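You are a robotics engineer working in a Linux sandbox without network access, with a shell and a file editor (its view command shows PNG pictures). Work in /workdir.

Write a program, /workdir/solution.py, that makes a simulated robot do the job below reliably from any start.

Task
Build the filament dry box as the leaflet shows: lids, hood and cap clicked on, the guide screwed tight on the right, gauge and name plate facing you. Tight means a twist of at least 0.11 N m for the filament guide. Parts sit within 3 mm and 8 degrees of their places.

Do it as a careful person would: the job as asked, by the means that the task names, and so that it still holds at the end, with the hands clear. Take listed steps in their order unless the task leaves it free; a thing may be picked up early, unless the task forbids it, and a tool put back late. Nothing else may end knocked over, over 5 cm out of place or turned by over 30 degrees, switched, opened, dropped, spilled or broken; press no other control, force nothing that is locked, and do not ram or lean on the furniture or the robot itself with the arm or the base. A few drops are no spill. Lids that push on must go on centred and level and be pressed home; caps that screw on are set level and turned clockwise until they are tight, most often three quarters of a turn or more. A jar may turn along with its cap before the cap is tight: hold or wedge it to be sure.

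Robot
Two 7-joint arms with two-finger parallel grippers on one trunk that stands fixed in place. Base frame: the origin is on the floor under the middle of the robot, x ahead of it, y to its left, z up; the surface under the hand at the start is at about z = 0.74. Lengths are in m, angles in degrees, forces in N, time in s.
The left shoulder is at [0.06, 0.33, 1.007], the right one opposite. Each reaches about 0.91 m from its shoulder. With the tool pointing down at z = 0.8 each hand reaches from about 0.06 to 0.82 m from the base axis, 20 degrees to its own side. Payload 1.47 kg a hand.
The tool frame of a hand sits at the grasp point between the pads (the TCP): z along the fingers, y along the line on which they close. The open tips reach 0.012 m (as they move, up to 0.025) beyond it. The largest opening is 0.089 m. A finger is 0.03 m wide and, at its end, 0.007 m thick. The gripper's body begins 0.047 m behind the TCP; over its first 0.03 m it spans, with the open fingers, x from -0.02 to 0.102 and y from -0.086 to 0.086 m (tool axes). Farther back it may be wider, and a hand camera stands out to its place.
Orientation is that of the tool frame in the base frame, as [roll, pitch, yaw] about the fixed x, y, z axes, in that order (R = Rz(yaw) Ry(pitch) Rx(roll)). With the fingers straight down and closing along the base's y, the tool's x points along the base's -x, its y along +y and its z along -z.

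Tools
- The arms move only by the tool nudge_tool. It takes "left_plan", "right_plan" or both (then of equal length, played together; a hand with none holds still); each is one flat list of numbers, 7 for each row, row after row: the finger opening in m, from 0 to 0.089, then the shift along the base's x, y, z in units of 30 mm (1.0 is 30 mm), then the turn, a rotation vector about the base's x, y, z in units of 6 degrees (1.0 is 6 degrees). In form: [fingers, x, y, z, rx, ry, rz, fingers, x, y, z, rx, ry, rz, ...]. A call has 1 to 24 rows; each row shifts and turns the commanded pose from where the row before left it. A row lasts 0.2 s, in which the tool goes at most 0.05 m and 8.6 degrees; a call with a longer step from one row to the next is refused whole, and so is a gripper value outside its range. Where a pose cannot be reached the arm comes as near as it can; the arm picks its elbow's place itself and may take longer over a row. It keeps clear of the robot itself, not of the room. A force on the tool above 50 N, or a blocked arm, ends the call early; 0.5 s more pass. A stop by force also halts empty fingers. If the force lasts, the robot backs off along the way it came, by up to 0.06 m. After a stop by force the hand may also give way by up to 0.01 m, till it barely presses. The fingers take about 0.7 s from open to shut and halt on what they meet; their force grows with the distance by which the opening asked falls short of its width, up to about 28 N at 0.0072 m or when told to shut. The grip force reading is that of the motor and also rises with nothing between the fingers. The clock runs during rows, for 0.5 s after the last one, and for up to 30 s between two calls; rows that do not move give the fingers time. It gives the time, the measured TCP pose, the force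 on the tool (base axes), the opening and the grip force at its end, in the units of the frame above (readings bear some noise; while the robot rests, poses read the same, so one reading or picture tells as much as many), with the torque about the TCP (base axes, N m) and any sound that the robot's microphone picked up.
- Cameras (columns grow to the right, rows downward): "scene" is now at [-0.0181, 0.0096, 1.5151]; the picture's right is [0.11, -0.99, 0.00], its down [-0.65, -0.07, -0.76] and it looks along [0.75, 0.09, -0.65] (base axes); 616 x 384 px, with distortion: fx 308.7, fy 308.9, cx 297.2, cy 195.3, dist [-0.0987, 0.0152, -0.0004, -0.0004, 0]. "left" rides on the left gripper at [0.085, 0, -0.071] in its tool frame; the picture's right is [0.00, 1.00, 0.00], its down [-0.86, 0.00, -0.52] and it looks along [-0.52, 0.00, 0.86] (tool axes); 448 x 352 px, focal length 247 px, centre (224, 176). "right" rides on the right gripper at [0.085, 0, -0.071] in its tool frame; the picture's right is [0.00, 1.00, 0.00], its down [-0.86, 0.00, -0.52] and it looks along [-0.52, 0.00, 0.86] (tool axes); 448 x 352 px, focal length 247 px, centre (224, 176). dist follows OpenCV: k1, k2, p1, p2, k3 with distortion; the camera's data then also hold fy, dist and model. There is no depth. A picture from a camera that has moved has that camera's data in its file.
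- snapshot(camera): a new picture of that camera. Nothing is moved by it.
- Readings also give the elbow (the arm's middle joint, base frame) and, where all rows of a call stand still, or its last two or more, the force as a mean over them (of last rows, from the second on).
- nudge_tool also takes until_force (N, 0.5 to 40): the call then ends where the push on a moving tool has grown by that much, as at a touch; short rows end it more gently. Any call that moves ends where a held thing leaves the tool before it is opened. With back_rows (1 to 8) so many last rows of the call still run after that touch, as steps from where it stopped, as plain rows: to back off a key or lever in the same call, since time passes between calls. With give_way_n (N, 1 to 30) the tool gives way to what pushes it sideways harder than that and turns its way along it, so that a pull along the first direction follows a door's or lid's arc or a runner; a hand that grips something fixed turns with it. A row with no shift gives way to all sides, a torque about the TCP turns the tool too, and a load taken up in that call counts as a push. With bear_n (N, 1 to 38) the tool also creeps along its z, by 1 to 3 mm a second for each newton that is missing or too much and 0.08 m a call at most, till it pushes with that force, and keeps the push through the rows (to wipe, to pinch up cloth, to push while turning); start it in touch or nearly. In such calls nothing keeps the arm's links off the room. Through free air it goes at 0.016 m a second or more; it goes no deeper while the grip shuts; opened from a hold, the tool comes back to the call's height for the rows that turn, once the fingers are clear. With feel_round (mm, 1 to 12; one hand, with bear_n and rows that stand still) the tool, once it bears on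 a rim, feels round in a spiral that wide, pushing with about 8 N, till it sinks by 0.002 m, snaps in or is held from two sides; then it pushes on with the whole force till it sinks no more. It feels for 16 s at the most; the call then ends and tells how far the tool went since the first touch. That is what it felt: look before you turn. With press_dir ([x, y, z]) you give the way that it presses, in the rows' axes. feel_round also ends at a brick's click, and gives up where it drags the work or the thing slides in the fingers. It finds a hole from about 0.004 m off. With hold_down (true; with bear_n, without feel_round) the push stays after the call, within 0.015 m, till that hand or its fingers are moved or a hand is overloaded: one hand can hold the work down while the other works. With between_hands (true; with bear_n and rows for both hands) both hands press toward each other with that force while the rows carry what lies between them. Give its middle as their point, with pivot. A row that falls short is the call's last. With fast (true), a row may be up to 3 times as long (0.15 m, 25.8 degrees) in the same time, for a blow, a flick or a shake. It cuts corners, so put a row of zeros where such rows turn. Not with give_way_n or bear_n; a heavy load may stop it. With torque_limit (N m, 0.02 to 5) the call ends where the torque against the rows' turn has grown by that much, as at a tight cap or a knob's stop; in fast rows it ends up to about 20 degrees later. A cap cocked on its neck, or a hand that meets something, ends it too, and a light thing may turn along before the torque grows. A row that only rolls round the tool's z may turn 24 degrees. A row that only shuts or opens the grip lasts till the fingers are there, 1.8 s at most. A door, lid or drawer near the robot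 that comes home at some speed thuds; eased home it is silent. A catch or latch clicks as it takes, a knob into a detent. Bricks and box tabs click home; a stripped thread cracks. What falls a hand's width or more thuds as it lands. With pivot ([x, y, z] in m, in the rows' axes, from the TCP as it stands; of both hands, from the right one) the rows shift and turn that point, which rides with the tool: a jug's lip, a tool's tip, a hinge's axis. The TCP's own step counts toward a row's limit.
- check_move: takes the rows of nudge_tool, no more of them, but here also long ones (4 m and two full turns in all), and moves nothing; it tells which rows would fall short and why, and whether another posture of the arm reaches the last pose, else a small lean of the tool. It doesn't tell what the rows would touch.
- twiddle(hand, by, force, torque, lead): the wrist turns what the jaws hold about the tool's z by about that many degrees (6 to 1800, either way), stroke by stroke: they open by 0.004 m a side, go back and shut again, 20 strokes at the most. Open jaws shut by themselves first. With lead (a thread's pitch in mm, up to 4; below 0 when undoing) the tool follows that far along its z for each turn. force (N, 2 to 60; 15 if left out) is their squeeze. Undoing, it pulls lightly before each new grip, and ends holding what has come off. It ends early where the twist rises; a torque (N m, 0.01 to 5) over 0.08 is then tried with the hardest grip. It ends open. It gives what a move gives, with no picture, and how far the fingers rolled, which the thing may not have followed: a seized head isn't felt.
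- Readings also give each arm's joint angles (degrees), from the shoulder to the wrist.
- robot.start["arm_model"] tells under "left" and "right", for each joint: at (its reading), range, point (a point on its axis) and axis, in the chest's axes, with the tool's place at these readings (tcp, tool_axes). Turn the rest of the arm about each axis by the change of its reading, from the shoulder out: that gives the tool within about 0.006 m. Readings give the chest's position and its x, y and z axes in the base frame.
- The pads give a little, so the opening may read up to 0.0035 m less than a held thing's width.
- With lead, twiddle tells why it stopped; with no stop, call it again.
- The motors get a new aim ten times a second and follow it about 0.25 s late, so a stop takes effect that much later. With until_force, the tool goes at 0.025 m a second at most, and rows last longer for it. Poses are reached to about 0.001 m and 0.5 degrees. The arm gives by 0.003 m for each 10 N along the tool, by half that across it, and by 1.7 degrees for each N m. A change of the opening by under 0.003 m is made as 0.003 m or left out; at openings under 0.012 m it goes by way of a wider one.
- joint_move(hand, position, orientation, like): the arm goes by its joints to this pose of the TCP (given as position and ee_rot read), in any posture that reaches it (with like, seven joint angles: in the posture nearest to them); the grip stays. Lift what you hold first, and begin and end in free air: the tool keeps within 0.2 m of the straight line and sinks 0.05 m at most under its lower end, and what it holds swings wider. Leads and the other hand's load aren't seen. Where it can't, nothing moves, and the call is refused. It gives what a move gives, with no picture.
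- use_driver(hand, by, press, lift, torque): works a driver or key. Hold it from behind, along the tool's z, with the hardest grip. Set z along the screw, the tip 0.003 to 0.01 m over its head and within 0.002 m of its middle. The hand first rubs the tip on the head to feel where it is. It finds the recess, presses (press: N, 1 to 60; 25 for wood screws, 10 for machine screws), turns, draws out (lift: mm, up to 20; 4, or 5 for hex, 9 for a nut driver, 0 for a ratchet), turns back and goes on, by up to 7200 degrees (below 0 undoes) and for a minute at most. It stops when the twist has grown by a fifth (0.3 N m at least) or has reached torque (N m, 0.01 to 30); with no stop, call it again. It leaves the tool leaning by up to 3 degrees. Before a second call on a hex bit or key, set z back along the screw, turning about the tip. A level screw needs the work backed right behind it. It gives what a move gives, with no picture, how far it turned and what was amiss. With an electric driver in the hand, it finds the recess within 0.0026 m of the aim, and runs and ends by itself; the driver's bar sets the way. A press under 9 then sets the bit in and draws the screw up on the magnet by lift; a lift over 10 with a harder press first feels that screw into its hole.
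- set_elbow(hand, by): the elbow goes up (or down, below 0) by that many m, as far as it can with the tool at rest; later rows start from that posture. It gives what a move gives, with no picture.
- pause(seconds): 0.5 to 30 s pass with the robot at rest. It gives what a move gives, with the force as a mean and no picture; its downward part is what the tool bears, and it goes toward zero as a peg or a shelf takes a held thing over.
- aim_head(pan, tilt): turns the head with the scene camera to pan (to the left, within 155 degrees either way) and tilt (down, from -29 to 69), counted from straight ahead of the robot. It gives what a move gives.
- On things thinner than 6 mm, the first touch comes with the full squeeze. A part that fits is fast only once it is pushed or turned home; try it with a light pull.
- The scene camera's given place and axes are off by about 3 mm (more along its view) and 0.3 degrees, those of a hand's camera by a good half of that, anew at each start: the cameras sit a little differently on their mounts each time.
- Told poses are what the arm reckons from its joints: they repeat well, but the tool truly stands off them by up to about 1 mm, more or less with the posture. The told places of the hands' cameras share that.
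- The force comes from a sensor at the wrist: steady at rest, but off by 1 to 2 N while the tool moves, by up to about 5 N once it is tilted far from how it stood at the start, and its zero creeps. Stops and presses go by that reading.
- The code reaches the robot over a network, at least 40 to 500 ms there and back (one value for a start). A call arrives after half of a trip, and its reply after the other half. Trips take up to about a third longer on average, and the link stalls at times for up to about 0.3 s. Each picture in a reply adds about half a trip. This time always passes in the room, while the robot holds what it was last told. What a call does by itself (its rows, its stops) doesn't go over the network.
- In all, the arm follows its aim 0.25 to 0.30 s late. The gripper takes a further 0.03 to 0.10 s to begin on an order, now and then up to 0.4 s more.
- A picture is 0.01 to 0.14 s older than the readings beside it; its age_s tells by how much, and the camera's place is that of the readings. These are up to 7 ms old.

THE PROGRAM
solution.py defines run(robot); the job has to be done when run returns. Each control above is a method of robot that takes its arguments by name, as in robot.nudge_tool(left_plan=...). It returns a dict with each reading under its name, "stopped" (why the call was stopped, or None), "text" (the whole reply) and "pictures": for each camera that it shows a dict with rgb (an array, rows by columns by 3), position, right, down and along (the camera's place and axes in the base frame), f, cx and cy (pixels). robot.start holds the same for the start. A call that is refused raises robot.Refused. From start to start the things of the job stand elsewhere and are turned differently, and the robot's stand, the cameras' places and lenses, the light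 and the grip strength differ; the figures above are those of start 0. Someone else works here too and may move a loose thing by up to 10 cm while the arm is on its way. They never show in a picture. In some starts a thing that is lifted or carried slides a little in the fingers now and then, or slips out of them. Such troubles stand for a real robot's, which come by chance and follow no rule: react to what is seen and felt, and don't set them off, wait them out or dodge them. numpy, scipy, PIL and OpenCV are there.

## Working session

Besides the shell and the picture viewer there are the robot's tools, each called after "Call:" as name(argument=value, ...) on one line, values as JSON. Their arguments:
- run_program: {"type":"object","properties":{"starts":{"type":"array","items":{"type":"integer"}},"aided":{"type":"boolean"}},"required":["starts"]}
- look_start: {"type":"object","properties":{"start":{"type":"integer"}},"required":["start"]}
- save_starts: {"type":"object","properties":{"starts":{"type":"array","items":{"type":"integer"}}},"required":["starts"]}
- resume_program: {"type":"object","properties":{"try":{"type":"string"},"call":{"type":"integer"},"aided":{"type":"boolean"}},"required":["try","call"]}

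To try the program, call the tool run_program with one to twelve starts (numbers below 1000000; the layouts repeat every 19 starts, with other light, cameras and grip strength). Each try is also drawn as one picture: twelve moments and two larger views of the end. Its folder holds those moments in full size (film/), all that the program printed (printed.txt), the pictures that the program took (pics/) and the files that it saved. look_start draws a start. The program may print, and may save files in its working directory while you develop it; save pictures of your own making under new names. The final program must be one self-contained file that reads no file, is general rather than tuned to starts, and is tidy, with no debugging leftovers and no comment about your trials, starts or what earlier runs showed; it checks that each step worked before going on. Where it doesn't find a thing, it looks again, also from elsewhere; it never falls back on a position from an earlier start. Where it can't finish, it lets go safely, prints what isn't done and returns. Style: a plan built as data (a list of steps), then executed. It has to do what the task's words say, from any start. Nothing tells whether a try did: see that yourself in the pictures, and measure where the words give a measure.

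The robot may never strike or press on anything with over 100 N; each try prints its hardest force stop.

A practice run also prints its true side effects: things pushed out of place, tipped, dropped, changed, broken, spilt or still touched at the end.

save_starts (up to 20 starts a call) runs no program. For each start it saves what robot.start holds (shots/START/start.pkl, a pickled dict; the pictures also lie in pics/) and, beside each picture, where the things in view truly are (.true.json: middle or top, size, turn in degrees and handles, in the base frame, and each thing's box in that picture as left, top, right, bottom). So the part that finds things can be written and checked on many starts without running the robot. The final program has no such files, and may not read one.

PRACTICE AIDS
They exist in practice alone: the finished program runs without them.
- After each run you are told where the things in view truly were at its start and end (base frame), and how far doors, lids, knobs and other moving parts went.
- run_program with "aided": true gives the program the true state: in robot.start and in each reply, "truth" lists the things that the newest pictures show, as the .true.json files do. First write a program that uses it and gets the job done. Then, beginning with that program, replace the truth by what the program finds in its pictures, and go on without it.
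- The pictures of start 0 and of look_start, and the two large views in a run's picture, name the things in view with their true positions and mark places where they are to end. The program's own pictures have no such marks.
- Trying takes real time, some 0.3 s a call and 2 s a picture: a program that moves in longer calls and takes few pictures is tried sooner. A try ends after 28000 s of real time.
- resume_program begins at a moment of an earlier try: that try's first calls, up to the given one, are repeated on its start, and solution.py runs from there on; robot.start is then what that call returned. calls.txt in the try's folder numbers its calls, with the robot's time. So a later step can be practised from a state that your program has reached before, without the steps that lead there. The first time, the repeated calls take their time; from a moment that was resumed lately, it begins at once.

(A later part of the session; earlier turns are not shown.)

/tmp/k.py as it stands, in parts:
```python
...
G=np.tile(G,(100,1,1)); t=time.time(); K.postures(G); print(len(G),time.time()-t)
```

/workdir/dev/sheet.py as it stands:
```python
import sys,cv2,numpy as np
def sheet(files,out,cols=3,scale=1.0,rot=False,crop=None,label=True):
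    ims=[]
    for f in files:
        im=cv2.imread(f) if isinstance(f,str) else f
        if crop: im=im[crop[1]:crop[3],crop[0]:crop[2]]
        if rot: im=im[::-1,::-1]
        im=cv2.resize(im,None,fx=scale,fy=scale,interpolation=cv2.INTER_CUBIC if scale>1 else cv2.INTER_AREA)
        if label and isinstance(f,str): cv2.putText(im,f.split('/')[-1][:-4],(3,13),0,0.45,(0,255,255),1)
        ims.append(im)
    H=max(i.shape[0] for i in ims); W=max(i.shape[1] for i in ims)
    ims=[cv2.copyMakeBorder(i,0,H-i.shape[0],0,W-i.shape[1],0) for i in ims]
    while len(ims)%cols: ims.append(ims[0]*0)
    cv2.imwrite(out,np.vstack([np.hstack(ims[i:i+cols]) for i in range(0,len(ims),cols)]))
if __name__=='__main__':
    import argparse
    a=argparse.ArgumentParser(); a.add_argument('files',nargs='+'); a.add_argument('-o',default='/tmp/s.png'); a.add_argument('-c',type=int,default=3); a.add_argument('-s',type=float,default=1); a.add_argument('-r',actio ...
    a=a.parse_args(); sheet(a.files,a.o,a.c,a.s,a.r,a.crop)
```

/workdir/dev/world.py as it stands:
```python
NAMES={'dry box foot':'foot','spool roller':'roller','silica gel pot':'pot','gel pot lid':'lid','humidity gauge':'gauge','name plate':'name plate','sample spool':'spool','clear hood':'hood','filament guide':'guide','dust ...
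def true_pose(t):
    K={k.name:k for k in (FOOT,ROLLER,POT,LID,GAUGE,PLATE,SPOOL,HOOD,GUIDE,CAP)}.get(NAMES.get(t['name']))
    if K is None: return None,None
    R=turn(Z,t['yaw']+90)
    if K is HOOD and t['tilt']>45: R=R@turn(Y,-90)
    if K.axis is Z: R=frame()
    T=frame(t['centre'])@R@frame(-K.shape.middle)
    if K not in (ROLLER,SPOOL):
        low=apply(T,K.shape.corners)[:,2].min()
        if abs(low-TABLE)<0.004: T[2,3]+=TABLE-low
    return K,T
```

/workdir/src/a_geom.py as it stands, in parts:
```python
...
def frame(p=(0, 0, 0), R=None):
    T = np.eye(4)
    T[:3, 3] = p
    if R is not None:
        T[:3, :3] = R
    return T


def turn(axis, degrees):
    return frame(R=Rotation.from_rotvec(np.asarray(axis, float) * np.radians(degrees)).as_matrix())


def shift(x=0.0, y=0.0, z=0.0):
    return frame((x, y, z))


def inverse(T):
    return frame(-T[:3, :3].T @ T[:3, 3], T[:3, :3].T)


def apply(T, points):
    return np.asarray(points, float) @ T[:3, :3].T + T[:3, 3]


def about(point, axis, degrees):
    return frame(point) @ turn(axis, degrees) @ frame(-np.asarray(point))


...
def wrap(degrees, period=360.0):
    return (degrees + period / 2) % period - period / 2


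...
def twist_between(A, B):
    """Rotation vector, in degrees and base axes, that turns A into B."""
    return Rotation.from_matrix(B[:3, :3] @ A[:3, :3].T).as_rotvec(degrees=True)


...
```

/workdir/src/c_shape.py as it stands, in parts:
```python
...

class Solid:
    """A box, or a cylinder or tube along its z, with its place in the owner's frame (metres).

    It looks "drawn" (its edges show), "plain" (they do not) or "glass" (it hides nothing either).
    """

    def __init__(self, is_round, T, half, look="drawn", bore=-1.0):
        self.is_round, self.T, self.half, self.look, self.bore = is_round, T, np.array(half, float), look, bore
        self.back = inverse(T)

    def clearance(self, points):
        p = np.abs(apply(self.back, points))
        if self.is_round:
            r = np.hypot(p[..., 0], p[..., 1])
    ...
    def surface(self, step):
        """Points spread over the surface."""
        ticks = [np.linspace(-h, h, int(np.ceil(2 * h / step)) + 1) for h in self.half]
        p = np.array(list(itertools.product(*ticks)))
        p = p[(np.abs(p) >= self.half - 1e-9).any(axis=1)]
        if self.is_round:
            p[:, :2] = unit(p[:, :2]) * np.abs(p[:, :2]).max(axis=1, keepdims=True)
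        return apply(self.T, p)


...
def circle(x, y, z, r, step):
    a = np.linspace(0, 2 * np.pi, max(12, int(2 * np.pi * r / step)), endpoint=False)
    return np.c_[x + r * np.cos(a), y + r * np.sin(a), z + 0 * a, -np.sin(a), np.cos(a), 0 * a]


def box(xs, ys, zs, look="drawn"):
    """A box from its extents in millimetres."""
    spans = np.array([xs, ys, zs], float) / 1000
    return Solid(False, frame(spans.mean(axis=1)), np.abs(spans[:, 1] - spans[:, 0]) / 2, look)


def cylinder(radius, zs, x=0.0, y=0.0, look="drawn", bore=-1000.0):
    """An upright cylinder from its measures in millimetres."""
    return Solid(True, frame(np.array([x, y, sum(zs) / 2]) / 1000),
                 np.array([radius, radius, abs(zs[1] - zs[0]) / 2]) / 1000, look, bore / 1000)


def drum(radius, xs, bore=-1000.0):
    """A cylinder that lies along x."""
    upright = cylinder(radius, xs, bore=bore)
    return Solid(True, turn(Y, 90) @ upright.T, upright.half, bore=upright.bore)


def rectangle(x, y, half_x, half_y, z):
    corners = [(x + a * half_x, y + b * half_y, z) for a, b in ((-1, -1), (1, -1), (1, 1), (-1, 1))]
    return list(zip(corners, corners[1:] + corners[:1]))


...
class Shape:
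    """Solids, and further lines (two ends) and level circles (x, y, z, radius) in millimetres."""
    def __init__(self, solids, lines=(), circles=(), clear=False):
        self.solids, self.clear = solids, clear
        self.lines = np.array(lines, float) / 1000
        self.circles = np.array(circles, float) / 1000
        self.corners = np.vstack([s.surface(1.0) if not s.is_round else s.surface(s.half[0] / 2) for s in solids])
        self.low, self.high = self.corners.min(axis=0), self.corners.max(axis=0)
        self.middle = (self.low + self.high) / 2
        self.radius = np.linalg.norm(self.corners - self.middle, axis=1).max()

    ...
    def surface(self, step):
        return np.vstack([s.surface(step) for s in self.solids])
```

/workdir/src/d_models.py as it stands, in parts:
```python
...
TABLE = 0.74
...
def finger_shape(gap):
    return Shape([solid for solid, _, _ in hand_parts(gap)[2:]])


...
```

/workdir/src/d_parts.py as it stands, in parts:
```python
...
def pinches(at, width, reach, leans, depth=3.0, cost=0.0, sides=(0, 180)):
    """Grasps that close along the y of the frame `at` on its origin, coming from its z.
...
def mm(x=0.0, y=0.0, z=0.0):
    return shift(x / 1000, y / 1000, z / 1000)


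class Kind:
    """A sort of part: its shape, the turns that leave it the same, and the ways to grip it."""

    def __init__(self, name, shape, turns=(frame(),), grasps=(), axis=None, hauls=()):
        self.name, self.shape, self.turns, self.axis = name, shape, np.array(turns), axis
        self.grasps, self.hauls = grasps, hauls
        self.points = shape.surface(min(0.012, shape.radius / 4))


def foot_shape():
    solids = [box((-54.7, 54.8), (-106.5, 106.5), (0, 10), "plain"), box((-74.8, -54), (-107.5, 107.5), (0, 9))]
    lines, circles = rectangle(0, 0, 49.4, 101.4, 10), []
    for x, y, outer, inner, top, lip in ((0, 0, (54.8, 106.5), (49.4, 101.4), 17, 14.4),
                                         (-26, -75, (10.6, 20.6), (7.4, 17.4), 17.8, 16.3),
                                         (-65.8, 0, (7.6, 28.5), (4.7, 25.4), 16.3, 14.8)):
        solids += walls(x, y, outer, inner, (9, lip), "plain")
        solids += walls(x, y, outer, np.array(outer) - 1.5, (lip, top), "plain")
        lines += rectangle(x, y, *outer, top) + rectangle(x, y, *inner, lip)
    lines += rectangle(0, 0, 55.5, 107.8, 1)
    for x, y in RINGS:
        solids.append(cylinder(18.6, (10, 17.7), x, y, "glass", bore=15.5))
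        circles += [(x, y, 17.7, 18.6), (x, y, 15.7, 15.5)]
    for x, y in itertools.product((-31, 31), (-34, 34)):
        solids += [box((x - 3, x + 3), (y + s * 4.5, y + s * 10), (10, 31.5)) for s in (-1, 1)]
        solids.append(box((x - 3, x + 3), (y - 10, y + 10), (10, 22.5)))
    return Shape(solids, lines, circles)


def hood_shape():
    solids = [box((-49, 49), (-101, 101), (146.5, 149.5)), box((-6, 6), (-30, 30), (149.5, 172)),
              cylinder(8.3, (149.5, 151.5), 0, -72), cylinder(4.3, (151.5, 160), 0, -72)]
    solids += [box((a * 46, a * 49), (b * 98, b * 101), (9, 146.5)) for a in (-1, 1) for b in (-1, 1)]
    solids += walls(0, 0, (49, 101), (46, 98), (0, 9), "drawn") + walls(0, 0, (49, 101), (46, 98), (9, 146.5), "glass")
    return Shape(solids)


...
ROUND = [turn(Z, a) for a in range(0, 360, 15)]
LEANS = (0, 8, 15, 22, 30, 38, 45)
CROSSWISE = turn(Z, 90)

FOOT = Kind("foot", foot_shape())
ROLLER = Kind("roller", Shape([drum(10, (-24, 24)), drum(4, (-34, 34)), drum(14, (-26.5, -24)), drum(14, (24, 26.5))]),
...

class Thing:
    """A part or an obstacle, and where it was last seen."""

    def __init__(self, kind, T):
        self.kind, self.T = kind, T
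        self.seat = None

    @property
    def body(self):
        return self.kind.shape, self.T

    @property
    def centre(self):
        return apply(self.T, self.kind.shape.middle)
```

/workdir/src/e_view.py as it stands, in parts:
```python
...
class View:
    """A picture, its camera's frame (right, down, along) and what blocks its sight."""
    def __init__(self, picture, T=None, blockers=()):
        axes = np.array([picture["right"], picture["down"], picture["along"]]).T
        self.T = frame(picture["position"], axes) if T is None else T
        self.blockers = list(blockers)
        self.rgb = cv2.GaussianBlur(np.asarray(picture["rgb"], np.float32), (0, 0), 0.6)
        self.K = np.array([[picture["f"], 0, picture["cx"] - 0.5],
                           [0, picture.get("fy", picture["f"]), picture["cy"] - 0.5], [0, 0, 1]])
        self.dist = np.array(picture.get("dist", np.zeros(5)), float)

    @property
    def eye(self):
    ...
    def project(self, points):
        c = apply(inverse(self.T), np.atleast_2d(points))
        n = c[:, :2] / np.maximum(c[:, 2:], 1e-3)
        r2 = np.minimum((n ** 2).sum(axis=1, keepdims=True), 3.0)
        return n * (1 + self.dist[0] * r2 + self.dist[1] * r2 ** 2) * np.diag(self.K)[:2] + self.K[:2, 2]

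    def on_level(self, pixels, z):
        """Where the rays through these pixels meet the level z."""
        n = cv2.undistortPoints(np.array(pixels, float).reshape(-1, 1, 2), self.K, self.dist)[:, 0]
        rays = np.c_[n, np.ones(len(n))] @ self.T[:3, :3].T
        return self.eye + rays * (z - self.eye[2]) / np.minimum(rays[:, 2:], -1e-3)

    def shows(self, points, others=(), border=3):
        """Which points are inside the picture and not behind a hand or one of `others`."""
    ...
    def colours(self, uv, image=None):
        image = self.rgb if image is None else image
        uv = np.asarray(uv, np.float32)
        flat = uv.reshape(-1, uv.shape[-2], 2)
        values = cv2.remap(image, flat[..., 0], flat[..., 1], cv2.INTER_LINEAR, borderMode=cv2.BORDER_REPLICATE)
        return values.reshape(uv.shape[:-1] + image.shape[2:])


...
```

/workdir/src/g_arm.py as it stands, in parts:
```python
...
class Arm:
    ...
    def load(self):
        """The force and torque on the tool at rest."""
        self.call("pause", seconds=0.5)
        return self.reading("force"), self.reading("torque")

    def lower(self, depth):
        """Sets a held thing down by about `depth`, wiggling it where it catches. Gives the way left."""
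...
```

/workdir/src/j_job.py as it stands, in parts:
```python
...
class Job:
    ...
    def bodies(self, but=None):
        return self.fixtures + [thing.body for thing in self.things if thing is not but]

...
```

```bash
cd /workdir && cat > /tmp/a.py <<'E'
exec(open('/workdir/dev/lib.py').read())
HUES=dict(red=-4,orange=-56,yellow=-82,green=-149,teal=-180,blue=135)
COL=dict(table=(90,130,90),dark=(0,0,0),grey=(128,128,128),white=(255,255,255),red=(0,0,255),orange=(0,140,255),yellow=(0,255,255),green=(0,255,0),teal=(255,255,0),blue=(255,0,0))
def ref(views):
    P=np.array([(x,y,TABLE) for x in np.arange(.55,.9,.01) for y in np.arange(-.5,.5,.01)])
    return np.median(np.vstack([np.log(v.colours(v.project(P[v.shows(P)])[None])[0]+6) for v in views]),axis=0)
def labels(v,t):
    L=np.log(v.rgb+6)-t; a=L[...,0]-L[...,1]-.18; b=L[...,2]-L[...,1]-.14; lev=L.mean(2)
    sat=np.hypot(a,b); hue=np.degrees(np.arctan2(b,a)); names=list(COL)
    out=np.where(lev>0.0,3,np.where(lev<-.45,1,2))
    out[np.hypot(a+.18,b+.14)<sat]=0
    k=np.abs(wrap(hue[...,None]-np.array(list(HUES.values())))).argmin(2)+4
    return np.where((sat>.36)&(np.hypot(a+.18,b+.14)>.25),k,out)
ims=[]
for s,idx in ((20,(0,4,6)),(23,(1,3,6)),(26,(0,3,6))):
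    d=pickle.load(open(f'/workdir/runs/008_start{s}/survey.pkl','rb'))
    for i in idx:
        t=ref([View(e['pic']) for e in d if e['hand']==d[i]['hand']]); v=View(d[i]['pic']); im=np.array(list(COL.values()),np.uint8)[labels(v,t)]
        ims.append(im[30:382,80:528] if i==6 else im)
sheet(ims,'/tmp/s.png',3)
E
python3 /tmp/a.py
```

```text
(no output)
```

View /tmp/s.png

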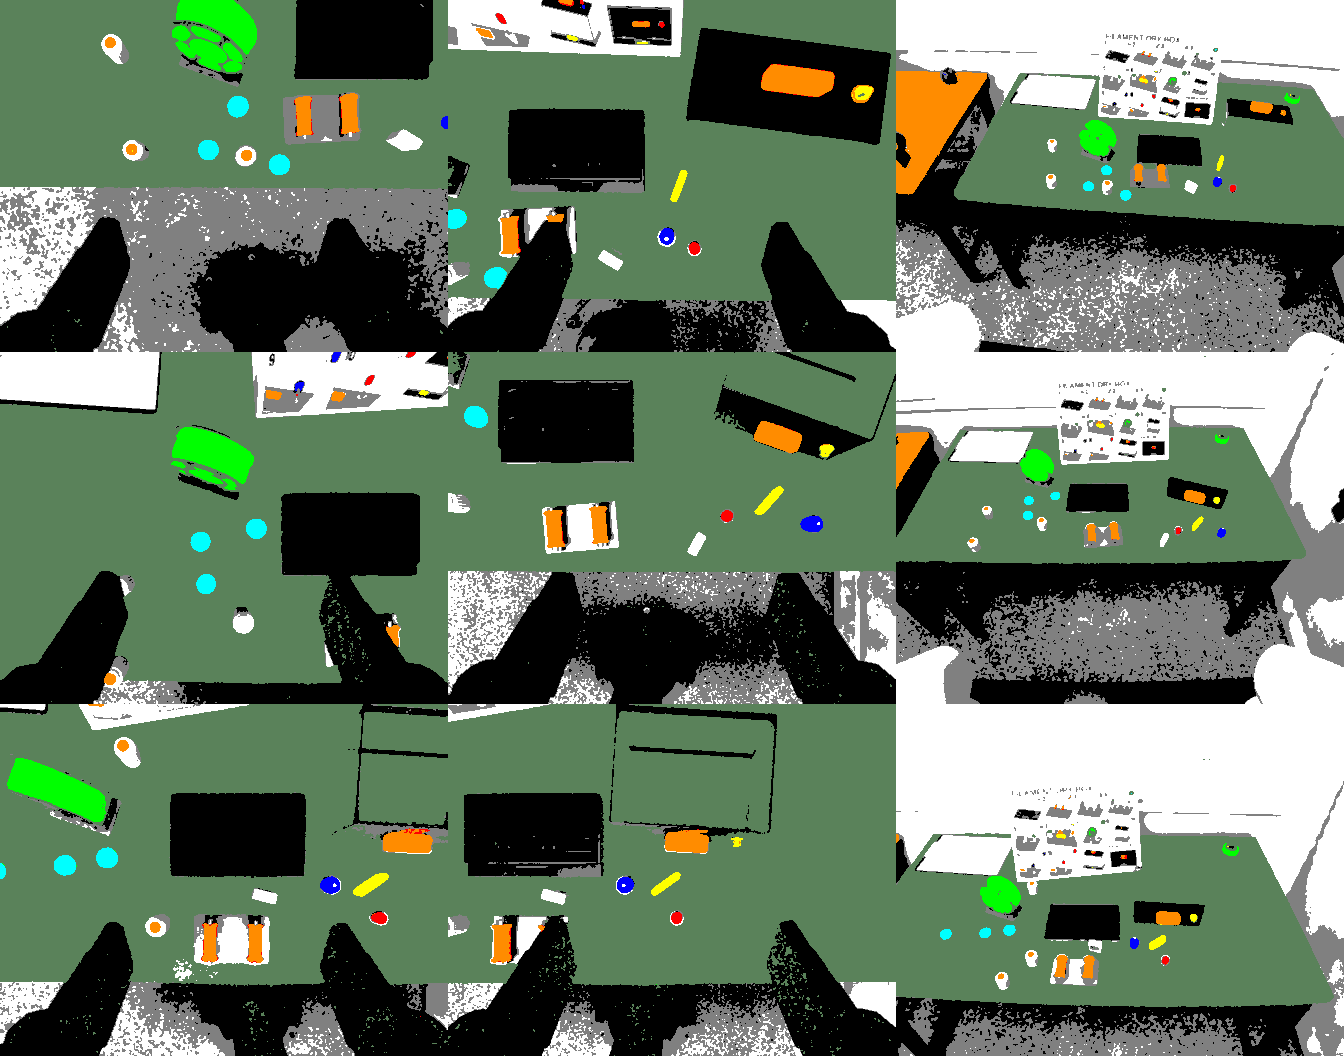

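```bash
cd /workdir && python3 - <<'E'
s=open('src/c_shape.py').read()
s=s.replace('''class Solid:
''','''BARE, DARK, GREY, WHITE, RED, ORANGE, YELLOW, GREEN, TEAL, BLUE = (1 << bit for bit in range(10))


class Solid:
''').replace('''        self.back = inverse(T)

    def clearance(self, points):''','''        self.back = inverse(T)
        self.corners = self.surface(half[0] / 2 if is_round else 1.0)
        self.colour = self.tints = 0

    def clearance(self, points):''')
s=s.replace('''def rectangle(''','''def painted(colour, *solids, or_else=0):
    """Gives solids the colour by which they are found, and others that they may show as well."""
    for solid in solids:
        solid.colour, solid.tints = colour, colour | or_else
    return list(solids)


def rectangle(''')
s=s.replace("np.vstack([s.surface(1.0) if not s.is_round else s.surface(s.half[0] / 2) for s in solids])","np.vstack([s.corners for s in solids])")
s=s.replace('''        p = p[(np.abs(p) >= self.half - 1e-9).any(axis=1)]
''','''        p = p[(np.abs(p) >= self.half - 1e-9).any(axis=1)]
''')
s=s.replace("self.corners = self.surface(half[0] / 2 if is_round else 1.0)","""rims = np.vstack([circle(0, 0, z, half[0], half[0] / 3)[:, :3] for z in (-half[2], half[2])])
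        self.corners = apply(T, rims if is_round else self.half * list(itertools.product((-1, 1), repeat=3)))""")
open('src/c_shape.py','w').write(s)

s=open('src/d_parts.py').read()
i,j=s.index('class Kind:'),s.index('def foot_shape')
s=s[:i]+'''class Kind:
    """A sort of part: its shape, the turns that leave it the same, and the ways to grip it.

    `rests` are the ways it can lie on the table, the usual one first.
    """

    def __init__(self, name, shape, turns=(frame(),), grasps=(), axis=None, hauls=(), rests=(frame(),)):
        self.name, self.shape, self.turns, self.axis = name, shape, np.array(turns), axis
        self.grasps, self.hauls = grasps, hauls
        self.rests = [shift(z=TABLE - apply(R, shape.corners)[:, 2].min()) @ R for R in rests]
        self.points = shape.surface(min(0.012, shape.radius / 4))


'''+s[j:]
s=s.replace('''    solids = [box((-54.7, 54.8), (-106.5, 106.5), (0, 10), "plain"), box((-74.8, -54), (-107.5, 107.5), (0, 9))]
''','''    solids = painted(DARK, box((-54.7, 54.8), (-106.5, 106.5), (0, 10), "plain"),
                     box((-74.8, -54), (-107.5, 107.5), (0, 9)), or_else=~BARE & 1023)
''')
s=s.replace('''    solids = [box((-49, 49), (-101, 101), (146.5, 149.5)), box((-6, 6), (-30, 30), (149.5, 172)),
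              cylinder(8.3, (149.5, 151.5), 0, -72), cylinder(4.3, (151.5, 160), 0, -72)]
''','''    solids = painted(DARK, box((-49, 49), (-101, 101), (146.5, 149.5)), or_else=GREY)
    solids += painted(ORANGE, box((-6, 6), (-30, 30), (149.5, 172)))
    solids += painted(YELLOW, cylinder(8.3, (149.5, 151.5), 0, -72), cylinder(4.3, (151.5, 160), 0, -72), or_else=ORANGE)
''')
i,j=s.index('FOOT = Kind'),s.index('class Thing')
s=s[:i]+'''ROUND_RESTS = (frame(), turn(Y, 90), turn(Y, 180))
BLOCK_RESTS = (frame(), turn(Y, 90), turn(X, 90))

FOOT = Kind("foot", foot_shape())
ROLLER = Kind("roller",
              Shape(painted(ORANGE, drum(10, (-24, 24)), drum(14, (-26.5, -24)), drum(14, (24, 26.5))) + [drum(4, (-34, 34))]),
              [turn(Z, 0), turn(Z, 180)], pinches(frame(), 20, 13, (0, 8, 15, 21, 26), sides=(0,)), X)
POT = Kind("pot", Shape(painted(WHITE, cylinder(15, (0, 33.5)), cylinder(12, (33.5, 39.5)), or_else=GREY | ORANGE)
                        + painted(ORANGE, cylinder(9.3, (39.4, 39.5)))),
           ROUND, pinches(mm(z=27), 30, 10, LEANS, sides=(0,)), Z, rests=ROUND_RESTS)
LID = Kind("lid", Shape(painted(TEAL, cylinder(15.45, (0, 10.3))) + [cylinder(14.8, (10.3, 10.9))],
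                        circles=[(0, 0, 10.9, r + side) for r in (3.1, 6.6, 10.1) for side in (-0.5, 0.5)]),
           ROUND, pinches(mm(z=8), 31.2, 6.3, LEANS, sides=(0,)), Z, rests=ROUND_RESTS)
GAUGE = Kind("gauge", Shape(painted(WHITE, box((-7, 7), (-17, 17), (0, 32)), or_else=GREY)),
             grasps=pinches(mm(z=26) @ CROSSWISE, 14, 12, (-15, 0, 15, 30), cost=0.1)
             + pinches(mm(z=28), 34, 6.5, (-15,) + LEANS), rests=BLOCK_RESTS)
PLATE = Kind("name plate", Shape(painted(YELLOW, box((-4, 4), (-25, 25), (0, 24)))),
             grasps=pinches(mm(z=18) @ CROSSWISE, 8, 7, (-15, 0, 15, 30))
             + pinches(mm(z=18), 50, 9, (-15,) + LEANS), rests=BLOCK_RESTS)
SPOOL = Kind("spool", Shape(painted(GREEN, drum(52, (-19, 19), 26))
                            + painted(GREEN, drum(60, (-22, -19), 26), drum(60, (19, 22), 26), or_else=DARK)),
             [turn(Z, a) @ turn(X, b) for a in (0, 180) for b in range(-60, 61, 20)],
             pinches(mm(z=45) @ CROSSWISE, 44, 15, (0,), sides=(0,))
             + [g for s in (-1, 1) for g in pinches(mm(-20.5, s * 38.8), 42.4, 18.3, (60,), 12.4, -0.3, (0,))], X,
             rests=(frame(), turn(Y, 90)))
HOOD = Kind("hood", hood_shape(),
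            grasps=pinches(mm(z=164), 60, 12, range(-75, 76, 15), depth=8)
            + pinches(mm(z=169), 60, 11, (-90, 90), depth=10)
            + pinches(mm(z=164) @ CROSSWISE, 12, 12, (0, 15, 30), cost=0.2),
            hauls=[g for a in (-1, 1) for b in (-1, 1) for g in pinches(
                mm(a * 20, b * 99.5, 8) @ turn(X, 180) @ turn(Z, 90 + a * 90), 3, 16, (30, 42), 10, sides=(0,))]
            + [g for a in (-20, 20) for g in pinches(mm(z=173) @ turn(Z, a), 61, 16, (90,), 16)],
            rests=(frame(), turn(Y, -90), turn(Y, 90)))
GUIDE = Kind("guide", Shape(painted(BLUE, cylinder(11.8, (0, 11)), cylinder(13, (11, 21)), cylinder(5, (21, 30)))),
             ROUND, pinches(mm(z=16), 26, 11, LEANS, depth=5, sides=(0,)), Z, rests=ROUND_RESTS[:2])
CAP = Kind("cap", Shape(painted(RED, cylinder(9, (0, 16)))), ROUND, pinches(mm(z=11), 18, 8, LEANS, sides=(0,)), Z,
           rests=ROUND_RESTS)

ROLLER_HOLDER = Shape([box((-38, 38), (-25, 35), (-22.5, -17.5))]
                      + [box((s * 28, s * 35), (-11, 11), (-17.5, 0.5)) for s in (-1, 1)])
SPOOL_HOLDER = Shape([box((-30, 30), (-52, 52), (-66, -39))])


'''+s[j:]
open('src/d_parts.py','w').write(s)

s=open('src/e_view.py').read()
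s=s.replace('''        self.dist = np.array(picture.get("dist", np.zeros(5)), float)
''','''        self.dist = np.array(picture.get("dist", np.zeros(5)), float)
        self.camera = None
''')
open('src/e_view.py','w').write(s)
E
cat > src/e_work.py <<'E'


# ---------------------------------------------------------------- finding things by their colours

HUES = {RED: -4, ORANGE: -56, YELLOW: -82, GREEN: -149, TEAL: 180, BLUE: 135}
BARE_CHROMA = np.array([-0.18, -0.14])


def table_colour(views):
    """The logarithm of the table's colour in the pictures of one camera."""
    points = np.array([(x, y, TABLE) for x in np.arange(0.55, 0.9, 0.01) for y in np.arange(-0.5, 0.5, 0.01)])
    return np.median(np.vstack([np.log(view.colours(view.project(points)[:, None])[view.shows(points), 0] + 6)
                                for view in views]), axis=0)


class Patches:
    """A view sorted into colours. Things that have been found claim their pixels and hide what is lower."""

    def __init__(self, view, table):
        self.view = view
        light = np.log(view.rgb + 6) - table
        away = light[..., [0, 2]] - light[..., [1]]
        chroma, level = away + BARE_CHROMA, light.mean(axis=2)
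        strength, unlike = np.linalg.norm(chroma, axis=2), np.linalg.norm(away, axis=2)
        hue = np.degrees(np.arctan2(chroma[..., 1:], chroma[..., :1]))
        self.labels = np.select([(strength > 0.36) & (unlike > 0.25), unlike < strength, level > 0, level > -0.45],
                                [np.array(list(HUES))[np.abs(wrap(hue - list(HUES.values()))).argmin(axis=2)],
                                 BARE, WHITE, GREY], DARK).astype(np.uint16)
        self.cover = np.zeros(level.shape, np.float32)
        for shape, T in view.blockers:
            self.claim(shape, T, np.inf)

    def polygon(self, solid, T, origin=0):
        return cv2.convexHull(np.rint((self.view.project(apply(T, solid.corners)) - origin) * 16).astype(np.int32))

    def claim(self, shape, T, height=None):
        for solid in shape.solids:
            if (solid.colour or height) and apply(inverse(self.view.T) @ T, solid.T[:3, 3])[2] > 0.01:
                mask = cv2.fillConvexPoly(np.zeros(self.cover.shape, np.uint8), self.polygon(solid, T), 1, shift=4)
                mask = (cv2.dilate(mask, np.ones((7, 7))) > 0) & (bool(height) | (self.labels & solid.tints & ~BARE > 0))
                self.labels[mask] = 0
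                self.cover[mask] = np.maximum(self.cover[mask], height or apply(T, solid.corners)[:, 2].max())

    def blobs(self, colour, z, least):
        """Where the patches of a colour lie if they are at the level z, given their least area there."""
        mask = cv2.morphologyEx((self.labels == colour).astype(np.uint8), cv2.MORPH_OPEN, np.ones((3, 3)))
        _, _, stats, centres = cv2.connectedComponentsWithStats(mask)
        points = self.view.on_level(centres, z)[1:]
        areas = stats[1:, cv2.CC_STAT_AREA] * ((points - self.view.eye) ** 2).sum(axis=1) / self.view.K[0, 0] ** 2
        return points[(areas > least) & (areas < 60 * least)]

    def compare(self, shape, T):
        """For each colour of a shape: the pixels that agree with it, those that could, and all of them."""
        uv = self.view.project(apply(T, shape.corners))
        low, high = np.floor(uv.min(axis=0)).astype(int) - 12, np.ceil(uv.max(axis=0)).astype(int) + 12
        a, b = np.maximum(low, 0), np.minimum(high, self.labels.shape[::-1])
        if (b - a < 13).any() or (high - low > 1500).any():
            return np.zeros((len(shape.colours), 3))
        drawn, eye = np.zeros((high - low)[::-1], np.uint16), apply(inverse(T), self.view.eye)
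        allowed = drawn.copy()
        for solid in sorted(shape.coloured, key=lambda solid: -abs(eye[2] - solid.T[2, 3])):
            polygon = self.polygon(solid, T, low)
            cv2.fillConvexPoly(drawn, polygon, solid.colour, shift=4)
            cv2.fillConvexPoly(allowed, polygon, solid.tints, shift=4)
        window, part = np.s_[a[1]:b[1], a[0]:b[0]], np.s_[a[1] - low[1]:b[1] - low[1], a[0] - low[0]:b[0] - low[0]]
        labels, plain = self.labels[window], self.cover[window] < apply(T, shape.middle)[2]
        agree, counts = labels & allowed[part] > 0, []
        for colour in shape.colours:
            own = drawn == colour
            near = cv2.dilate(own[part].astype(np.uint8), np.ones((17, 17))) > 0
            counts.append(((own[part] & agree).sum(),
                           (own[part] & plain).sum() + (near & ~agree & (labels == colour)).sum(), own.sum()))
        return np.array(counts, float)


def likeness(sights, shape, T):
    """How well a shape fills the patches of its colours, from 0 to 1."""
    counts = np.array([sight.compare(shape, T) for sight in sights])
    agree, could = (counts[..., :2] / (counts[..., 2:] + 10)).sum(axis=0).T
    return float(np.mean(agree / (could + 0.15)))


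def climb(sights, shape, T, shifts, turns, sizes=(4, 2, 1)):
    """Shifts and turns a shape along and about the given axes for as long as its likeness grows."""
    score = likeness(sights, shape, T)
    for size in sizes:
        for _ in range(8):
            before = score
            for axis, is_turn in [(a, False) for a in shifts] + [(a, True) for a in turns]:
                for sign in (size, -size):
                    step = sign * (0.001 + shape.radius / 50)
                    moved = (about(apply(T, shape.middle), axis, 3 * sign) if is_turn else frame(axis * step)) @ T
                    better = likeness(sights, shape, moved)
                    if better > score:
                        T, score = moved, better
                        break
            if score < before + 0.002:
                break
    return score, T


def guesses(sights, kind, rests, ground):
    """Poses in which a part might account for a patch of its most telling colour, with the sights that show them."""
    solids = [solid for solid in kind.shape.coloured if solid.colour == kind.shape.coloured[0].colour]
    corners = np.vstack([solid.corners for solid in solids])
    middle, least = corners.mean(axis=0), np.prod(np.sort(np.ptp(corners, axis=0))[:2]) * 0.25
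    for rest in rests:
        mark, places = apply(rest, middle), []
        for point in np.vstack([sight.blobs(solids[0].colour, mark[2], least) for sight in sights]):
            if ground.is_table(point[None])[0] and all(np.linalg.norm(point - p) > 0.02 for p in places):
                places.append(point)
        level = kind.axis is not None and abs((rest[:3, :3] @ kind.axis)[2]) > 0.9
        for point in places:
            near = sorted((s for s in sights if s.view.shows(point)[0]), key=lambda s: np.linalg.norm(s.view.eye - point))
            if near:
                yield near[:4], [frame(point) @ turn(Z, yaw) @ frame(-mark) @ rest for yaw in range(0, 360, 360 if level else 15)]


Find = collections.namedtuple("Find", "score T sights")


def search(sights, kind, rests, ground):
    """The places where a part may be, the likeliest first."""
    finds = []
    for near, poses in guesses(sights, kind, rests, ground):
        scores = [likeness(near, kind.shape, T) for T in poses]
        if max(scores) > 0.12:
            spin = [Z] * (len(poses) > 1)
            finds.append(Find(*climb(near, kind.shape, poses[np.argmax(scores)], [X, Y], spin), near))
    return sorted(finds, key=lambda find: -find.score)


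class Ground:
    """A map of the table: how far it goes, and how high the clutter stands that is no part of the job."""

    CELL, CORNER, SIZE = 0.01, np.array([0.2, -1.0]), (120, 200)
    middle, radius = np.array([0.8, 0.0, TABLE]), 1.5

    def __init__(self, sights):
        self.cells = np.dstack([np.dstack(np.indices(self.SIZE)) * self.CELL + self.CORNER, np.full(self.SIZE, TABLE)])
        bare = cv2.morphologyEx((self.votes(sights, 0.0)[0] > 0).astype(np.uint8), cv2.MORPH_OPEN, np.ones((5, 5)))
        _, pieces, stats, _ = cv2.connectedComponentsWithStats(bare)
        rim = cv2.convexHull(cv2.findNonZero((pieces == 1 + stats[1:, cv2.CC_STAT_AREA].argmax()).astype(np.uint8)))
        self.table = cv2.fillConvexPoly(np.zeros(self.SIZE, np.uint8), rim, 1) > 0
        self.top = np.zeros(self.SIZE)

    def votes(self, sights, height):
        """How many views see bare table through each cell at this height, and how many see something unknown."""
        points, bare, unknown = self.cells.reshape(-1, 3) + height * Z, 0, 0
        for sight in sights:
            uv = np.rint(sight.view.project(points)).astype(int)
            inside = ((uv >= 0) & (uv < sight.labels.shape[::-1])).all(axis=1)
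            labels = sight.labels[uv[:, 1] * inside, uv[:, 0] * inside] * inside
            bare, unknown = bare + (labels == BARE), unknown + (labels > BARE)
        return bare.reshape(self.SIZE), unknown.reshape(self.SIZE)

    def add_clutter(self, sights, bodies):
        bare, unknown = self.votes(sights, 0.0)
        standing = ndimage.binary_erosion(self.table) & (bare == 0) & (unknown > 0)
        for shape, T in bodies:
            standing &= shape.clearance(T, self.cells) > 0.025
        standing = ndimage.binary_opening(standing, np.ones((3, 3)))
        for height in np.arange(0.02, 0.31, 0.02):
            self.top[ndimage.binary_dilation(standing, np.ones((3, 3)))] = TABLE + height
            standing &= self.votes(sights, height)[0] == 0

    def index(self, points):
        cell = np.clip(np.rint((points[..., :2] - self.CORNER) / self.CELL), 0, np.array(self.SIZE) - 1).astype(int)
        return cell[..., 0], cell[..., 1]

    def is_table(self, points):
        return self.table[self.index(points)]

    def clearance(self, _, points):
        return points[..., 2] - self.top[self.index(points)]

    @staticmethod
    def hides(_, eye, points, grow):
        return np.zeros(len(points), bool)
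E
python3 - <<'E'
s=open('/workdir/src/c_shape.py').read()
s=s.replace('''        self.lines = np.array(lines, float) / 1000
''','''        self.coloured = [s for s in solids if s.colour]
        self.colours = sorted({s.colour for s in self.coloured})
        self.lines = np.array(lines, float) / 1000
''')
open('/workdir/src/c_shape.py','w').write(s)
s=open('/workdir/src/d_parts.py').read()
s=s.replace('''    solids = painted(DARK, box((-49, 49), (-101, 101), (146.5, 149.5)), or_else=GREY)
    solids += painted(ORANGE, box((-6, 6), (-30, 30), (149.5, 172)))
''','''    solids = painted(ORANGE, box((-6, 6), (-30, 30), (149.5, 172)))
    solids += painted(DARK, box((-49, 49), (-101, 101), (146.5, 149.5)), or_else=GREY)
''')
open('/workdir/src/d_parts.py','w').write(s)
s=open('/workdir/src/e_view.py').read()
s=s.replace("        self.camera = None\n","")
open('/workdir/src/e_view.py','w').write(s)
E
cat > dev/testfind.py <<'E'
exec(open('/workdir/dev/lib.py').read())
ORDER=[(FOOT,1),(SPOOL,1),(HOOD,1),(ROLLER,2),(POT,3),(LID,3),(GUIDE,1),(CAP,1),(PLATE,1),(GAUGE,1)]
def load(s):
    d=pickle.load(open(f'/workdir/runs/008_start{s}/survey.pkl','rb'))
    V=[View(e['pic'],None,[(finger_shape(e['gap']),e['tool'])] if 'tool' in e else []) for e in d]
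    tc={h:table_colour([v for v,e in zip(V,d) if e['hand']==h]) for h in ('left','right','scene')}
    tr={(t['name'],tuple(t['centre'])):t for e in d for t in e['truth']}.values()
    return [Patches(v,tc[e['hand']]) for v,e in zip(V,d)],[true_pose(t) for t in tr if true_pose(t)[0]]
if __name__=='__main__':
  for s in map(int,sys.argv[1:]):
    S,TR=load(s); G=Ground(S); out=[]; t0=time.time(); bodies=[]
    for kind,n in ORDER:
        t1=time.time(); F=search(S,kind,kind.rests if kind is HOOD else kind.rests[:1],G); got=[]; nxt=0
        for f in F:
            c=apply(f.T,kind.shape.middle)
            if any(np.linalg.norm(c-g)<.025 for g in got): continue
            if len(got)==n: nxt=f.score; break
            got.append(c); U=min((U for K,U in TR if K is kind),key=lambda U:np.linalg.norm(apply(U,kind.shape.middle)-c))
            e=np.linalg.norm(apply(U,kind.shape.middle)[:2]-c[:2])*1000; a=np.linalg.norm(twist_between(U,f.T)); a=0 if kind.axis is Z else a if kind is HOOD else abs(wrap(a,180))
            out.append(f"{kind.name[:3]} {f.score:.2f} {e:.0f}"+(f"/{a:.0f}" if kind.axis is not Z else ''))
            for p in S: p.claim(kind.shape,f.T)
            bodies.append((kind.shape,f.T))
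        out.append(f"({nxt:.2f}){'MISS' if len(got)<n else ''}|")
    print(s,' '.join(out),f'{time.time()-t0:.0f}s')
E
python3 dev/testfind.py 19 20 21 22 23 & python3 dev/testfind.py 24 25 26 27 28; wait
```

```text
Traceback (most recent call last):
  File "/workdir/dev/testfind.py", line 11, in <module>
    S,TR=load(s); G=Ground(S); out=[]; t0=time.time(); bodies=[]
         ~~~~^^^
  File "/workdir/dev/testfind.py", line 8, in load
    return [Patches(v,tc[e['hand']]) for v,e in zip(V,d)],[true_pose(t) for t in tr if true_pose(t)[0]]
            ~~~~~~~^^^^^^^^^^^^^^^^^
  File "/workdir/src/e_work.py", line 31, in __init__
    self.claim(shape, T, np.inf)
    ~~~~~~~~~~^^^^^^^^^^^^^^^^^^
  File "/workdir/src/e_work.py", line 40, in claim
    mask = (cv2.dilate(mask, np.ones((7, 7))) > 0) & (bool(height) | (self.labels & solid.tints & ~BARE > 0))
                                                                      ~~~~~~~~~~~~~~~~~~~~~~~~~~^~~~~~~
OverflowError: Python integer -2 out of bounds for uint16
Traceback (most recent call last):
  File "/workdir/dev/testfind.py", line 11, in <module>
    S,TR=load(s); G=Ground(S); out=[]; t0=time.time(); bodies=[]
         ~~~~^^^
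  File "/workdir/dev/testfind.py", line 8, in load
    return [Patches(v,tc[e['hand']]) for v,e in zip(V,d)],[true_pose(t) for t in tr if true_pose(t)[0]]
            ~~~~~~~^^^^^^^^^^^^^^^^^
  File "/workdir/src/e_work.py", line 31, in __init__
    self.claim(shape, T, np.inf)
    ~~~~~~~~~~^^^^^^^^^^^^^^^^^^
  File "/workdir/src/e_work.py", line 40, in claim
    mask = (cv2.dilate(mask, np.ones((7, 7))) > 0) & (bool(height) | (self.labels & solid.tints & ~BARE > 0))
                                                                      ~~~~~~~~~~~~~~~~~~~~~~~~~~^~~~~~~
OverflowError: Python integer -2 out of bounds for uint16
```

```bash
cd /workdir && sed -i 's/(self.labels & solid.tints & ~BARE > 0))/(self.labels == solid.colour))/' src/e_work.py && (python3 dev/testfind.py 19 20 21 22 23 & python3 dev/testfind.py 24 25 26 27 28; wait)
```

```text
19 foo 0.94 321/3 (0.93)| spo 0.76 2/2 (0.19)| hoo 0.49 5/2 (0.39)| rol 0.64 2/5 rol 0.62 2/1 (0.14)| pot 0.74 2 pot 0.68 1 pot 0.65 3 (0.22)| lid 0.84 1 lid 0.81 2 lid 0.79 1 (0.00)| gui 0.70 2 (0.00)| cap 0.67 1 (0.14)| nam 0.86 1/1 (0.20)| gau 0.73 1/1 (0.59)| 7s
20 foo 0.93 1/0 (0.91)| spo 0.75 2/7 (0.46)| hoo 0.73 2/1 (0.51)| rol 0.63 6/3 rol 0.61 605/18 (0.60)| pot 0.63 1 pot 0.60 0 pot 0.58 115 (0.51)| lid 0.84 1 lid 0.83 1 lid 0.78 1 (0.00)| gui 0.70 1 (0.00)| cap 0.66 1 (0.00)| nam 0.64 1/1 (0.00)| gau 0.85 134/68 (0.81)| 6s
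21 foo 0.93 5/0 (0.93)| spo 0.81 4/4 (0.00)| hoo 0.50 928/119 (0.47)| rol 0.69 2/3 rol 0.64 3/0 (0.25)| pot 0.70 3 pot 0.65 1 pot 0.62 1 (0.32)| lid 0.91 3 lid 0.82 2 lid 0.75 3 (0.00)| gui 0.71 2 (0.16)| cap 0.64 1 (0.17)| nam 0.74 3/1 (0.00)| gau 0.75 2/0 (0.75)| 6s
22 foo 0.92 6/0 (0.91)| spo 0.79 5/3 (0.00)| hoo 0.53 973/112 (0.50)| rol 0.71 5/3 rol 0.67 4/0 (0.21)| pot 0.67 3 pot 0.58 3 pot 0.51 5 (0.41)| lid 0.84 3 lid 0.83 3 lid 0.81 4 (0.00)| gui 0.57 1 (0.00)| cap 0.63 0 (0.25)| nam 0.73 1/0 (0.41)| gau 0.81 820/5 (0.74)| 7s
23 foo 0.92 2/0 (0.91)| spo 0.76 3/8 (0.00)| hoo 0.62 6/1 (0.47)| rol 0.75 2/1 rol 0.74 1/4 (0.00)| pot 0.66 2 pot 0.63 2 pot 0.55 1 (0.30)| lid 0.89 1 lid 0.84 2 lid 0.83 2 (0.00)| gui 0.78 2 (0.00)| cap 0.69 1 (0.16)| nam 0.72 1/4 (0.45)| gau 0.68 184/61 (0.68)| 5s
24 foo 0.94 332/3 (0.93)| spo 0.77 3/3 (0.23)| hoo 0.52 866/91 (0.52)| rol 0.69 1/3 rol 0.69 1/0 (0.40)| pot 0.71 3 pot 0.67 5 pot 0.42 8 (0.37)| lid 0.78 2 lid 0.73 3 lid 0.73 3 (0.00)| gui 0.70 2 (0.00)| cap 0.65 1 (0.14)| nam 0.75 0/1 (0.22)| gau 0.69 172/9 (0.58)| 8s
25 foo 0.94 308/3 (0.93)| spo 0.74 1/3 (0.20)| hoo 0.51 5/3 (0.44)| rol 0.68 0/0 rol 0.64 1/0 (0.14)| pot 0.75 2 pot 0.65 1 pot 0.57 2 (0.31)| lid 0.82 3 lid 0.79 1 lid 0.78 2 (0.00)| gui 0.65 3 (0.00)| cap 0.66 3 (0.15)| nam 0.81 1/3 (0.15)| gau 0.80 789/15 (0.74)| 6s
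26 foo 0.93 309/9 (0.92)| spo 0.74 5/5 (0.21)| hoo 0.52 2/2 (0.41)| rol 0.62 3/1 rol 0.60 2/1 (0.17)| pot 0.60 13 pot 0.58 2 pot 0.49 2 (0.23)| lid 0.74 2 lid 0.73 2 lid 0.63 3 (0.00)| gui 0.68 1 (0.00)| cap 0.71 1 (0.18)| nam 0.71 1/1 (0.35)| gau 0.71 436/40 (0.65)| 7s
27 foo 0.94 336/0 (0.93)| spo 0.75 1/1 (0.25)| hoo 0.55 908/90 (0.54)| rol 0.62 3/5 rol 0.58 2/2 (0.38)| pot 0.65 2 pot 0.65 2 pot 0.65 2 (0.41)| lid 0.83 1 lid 0.77 1 lid 0.76 2 (0.00)| gui 0.69 3 (0.00)| cap 0.71 3 (0.25)| nam 0.55 2/3 (0.15)| gau 0.61 2/9 (0.59)| 6s
28 foo 0.93 297/9 (0.92)| spo 0.76 3/1 (0.21)| hoo 0.64 6/2 (0.53)| rol 0.76 3/0 rol 0.62 3/3 (0.16)| pot 0.70 5 pot 0.70 2 pot 0.54 2 (0.36)| lid 0.75 4 lid 0.73 1 lid 0.71 3 (0.00)| gui 0.74 3 (0.00)| cap 0.71 2 (0.16)| nam 0.78 1/1 (0.22)| gau 0.75 842/38 (0.74)| 7s
```

```bash
cd /workdir && python3 - <<'E'
s=open('src/e_work.py').read()
s=s.replace('''        for colour in shape.colours:
''','''        for colour, tints in shape.colours.items():
''').replace("(near & ~agree & (labels == colour)).sum()","(near & ~agree & (labels & tints > 0)).sum()")
s=s.replace("if ground.is_table(point[None])[0] and all(","if ground.is_open(point) and all(")
s=s.replace('''    return sorted(finds, key=lambda find: -find.score)''','''    return sorted((f for f in finds if ground.is_open(apply(f.T, kind.shape.middle))), key=lambda find: -find.score)''')
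s=s.replace('''        self.top = np.zeros(self.SIZE)
''','''        self.open, self.top = self.table, np.zeros(self.SIZE)
''')
s=s.replace('''    def add_clutter(''','''    def shut_out_furniture(self, sights):
        """Rules out broad stretches where no table shows, like the leaflet with its pictures of the parts."""
        bare, unknown = self.votes(sights, 0.0)
        self.open = self.table & ~ndimage.binary_opening(((bare == 0) & (unknown > 0)) | ~self.table, np.ones((11, 11)))

    def add_clutter(''')
s=s.replace('''    def is_table(self, points):
        return self.table[''','''    def is_open(self, points):
        return self.open[''')
open('src/e_work.py','w').write(s)
s=open('src/c_shape.py').read()
s=s.replace("self.colours = sorted({s.colour for s in self.coloured})","self.colours = {s.colour: s.tints for s in self.coloured}")
open('src/c_shape.py','w').write(s)
s=open('src/d_parts.py').read()
s=s.replace("or_else=~BARE & 1023","or_else=GREY")
open('src/d_parts.py','w').write(s)
s=open('dev/testfind.py').read()
s=s.replace("        out.append(f\"({nxt","        if kind is FOOT: G.shut_out_furniture(S)\n        out.append(f\"({nxt")
open('dev/testfind.py','w').write(s)
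E
(python3 dev/testfind.py 19 20 21 22 23 & python3 dev/testfind.py 24 25 26 27 28; wait)
```

```text
19 foo 0.92 2/0 (0.39)| spo 0.74 2/2 (0.19)| hoo 0.49 4/1 (0.22)| rol 0.64 2/5 rol 0.62 2/1 (0.14)| pot 0.74 2 pot 0.67 1 pot 0.64 3 (0.19)| lid 0.84 1 lid 0.81 2 lid 0.79 1 (0.00)| gui 0.70 2 (0.00)| cap 0.67 1 (0.14)| nam 0.86 1/1 (0.00)| gau 0.73 1/1 (0.53)| 6s
20 foo 0.93 1/0 (0.65)| spo 0.72 3/4 (0.44)| hoo 0.68 5/2 (0.46)| rol 0.63 6/3 rol 0.61 605/18 (0.60)| pot 0.63 1 pot 0.58 0 pot 0.51 0 (0.40)| lid 0.84 1 lid 0.83 1 lid 0.78 1 (0.00)| gui 0.70 1 (0.00)| cap 0.66 1 (0.00)| nam 0.64 1/1 (0.00)| gau 0.74 2/4 (0.49)| 5s
21 foo 0.93 5/0 (0.63)| spo 0.77 4/4 (0.00)| hoo 0.47 8/2 (0.29)| rol 0.69 2/3 rol 0.64 3/0 (0.17)| pot 0.70 3 pot 0.65 3 pot 0.61 1 (0.21)| lid 0.91 3 lid 0.82 2 lid 0.75 3 (0.00)| gui 0.71 2 (0.16)| cap 0.64 1 (0.13)| nam 0.74 3/1 (0.00)| gau 0.72 2/0 (0.44)| 5s
22 foo 0.91 4/0 (0.61)| spo 0.76 4/3 (0.00)| hoo 0.34 13/6 (0.28)| rol 0.71 5/3 rol 0.67 4/0 (0.00)| pot 0.67 3 pot 0.57 3 pot 0.49 5 (0.20)| lid 0.84 3 lid 0.83 3 lid 0.81 4 (0.00)| gui 0.57 1 (0.00)| cap 0.63 0 (0.00)| nam 0.73 1/0 (0.00)| gau 0.73 1/2 (0.42)| 5s
23 foo 0.92 4/0 (0.62)| spo 0.72 4/2 (0.00)| hoo 0.61 6/1 (0.24)| rol 0.75 2/1 rol 0.74 1/4 (0.00)| pot 0.63 2 pot 0.62 2 pot 0.55 1 (0.17)| lid 0.89 1 lid 0.84 2 lid 0.83 2 (0.00)| gui 0.78 2 (0.00)| cap 0.69 1 (0.16)| nam 0.72 1/4 (0.00)| gau 0.68 2/1 (0.41)| 4s
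24 foo 0.92 1/0 (0.64)| spo 0.73 4/3 (0.23)| hoo 0.49 4/2 (0.24)| rol 0.69 1/3 rol 0.69 1/0 (0.18)| pot 0.71 3 pot 0.65 6 pot 0.41 8 (0.19)| lid 0.78 2 lid 0.73 3 lid 0.73 3 (0.00)| gui 0.70 2 (0.00)| cap 0.65 1 (0.00)| nam 0.75 0/1 (0.00)| gau 0.58 2/6 (0.48)| 6s
25 foo 0.90 3/0 (0.31)| spo 0.71 1/3 (0.19)| hoo 0.49 5/3 (0.26)| rol 0.68 0/0 rol 0.64 1/0 (0.14)| pot 0.74 2 pot 0.64 1 pot 0.57 2 (0.23)| lid 0.82 3 lid 0.79 1 lid 0.78 2 (0.00)| gui 0.65 3 (0.00)| cap 0.66 3 (0.00)| nam 0.81 1/3 (0.00)| gau 0.74 2/3 (0.49)| 4s
26 foo 0.91 0/0 (0.58)| spo 0.71 5/5 (0.21)| hoo 0.52 2/2 (0.29)| rol 0.62 3/1 rol 0.60 2/1 (0.00)| pot 0.60 13 pot 0.55 2 pot 0.48 2 (0.18)| lid 0.74 2 lid 0.73 2 lid 0.63 3 (0.00)| gui 0.68 1 (0.00)| cap 0.71 1 (0.00)| nam 0.71 1/1 (0.00)| gau 0.56 2/5 (0.52)| 5s
27 foo 0.92 1/0 (0.59)| spo 0.71 1/1 (0.24)| hoo 0.52 2/0 (0.26)| rol 0.62 3/5 rol 0.58 2/2 (0.15)| pot 0.65 2 pot 0.65 2 pot 0.60 2 (0.20)| lid 0.83 1 lid 0.77 1 lid 0.76 2 (0.00)| gui 0.69 3 (0.00)| cap 0.71 3 (0.00)| nam 0.55 2/3 (0.00)| gau 0.56 2/12 (0.52)| 5s
28 foo 0.90 2/0 (0.43)| spo 0.72 3/1 (0.21)| hoo 0.61 6/2 (0.37)| rol 0.76 3/0 rol 0.62 3/3 (0.16)| pot 0.70 2 pot 0.69 5 pot 0.54 2 (0.20)| lid 0.75 4 lid 0.73 1 lid 0.71 3 (0.00)| gui 0.74 3 (0.00)| cap 0.71 2 (0.16)| nam 0.78 1/1 (0.00)| gau 0.58 2/1 (0.46)| 5s
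```

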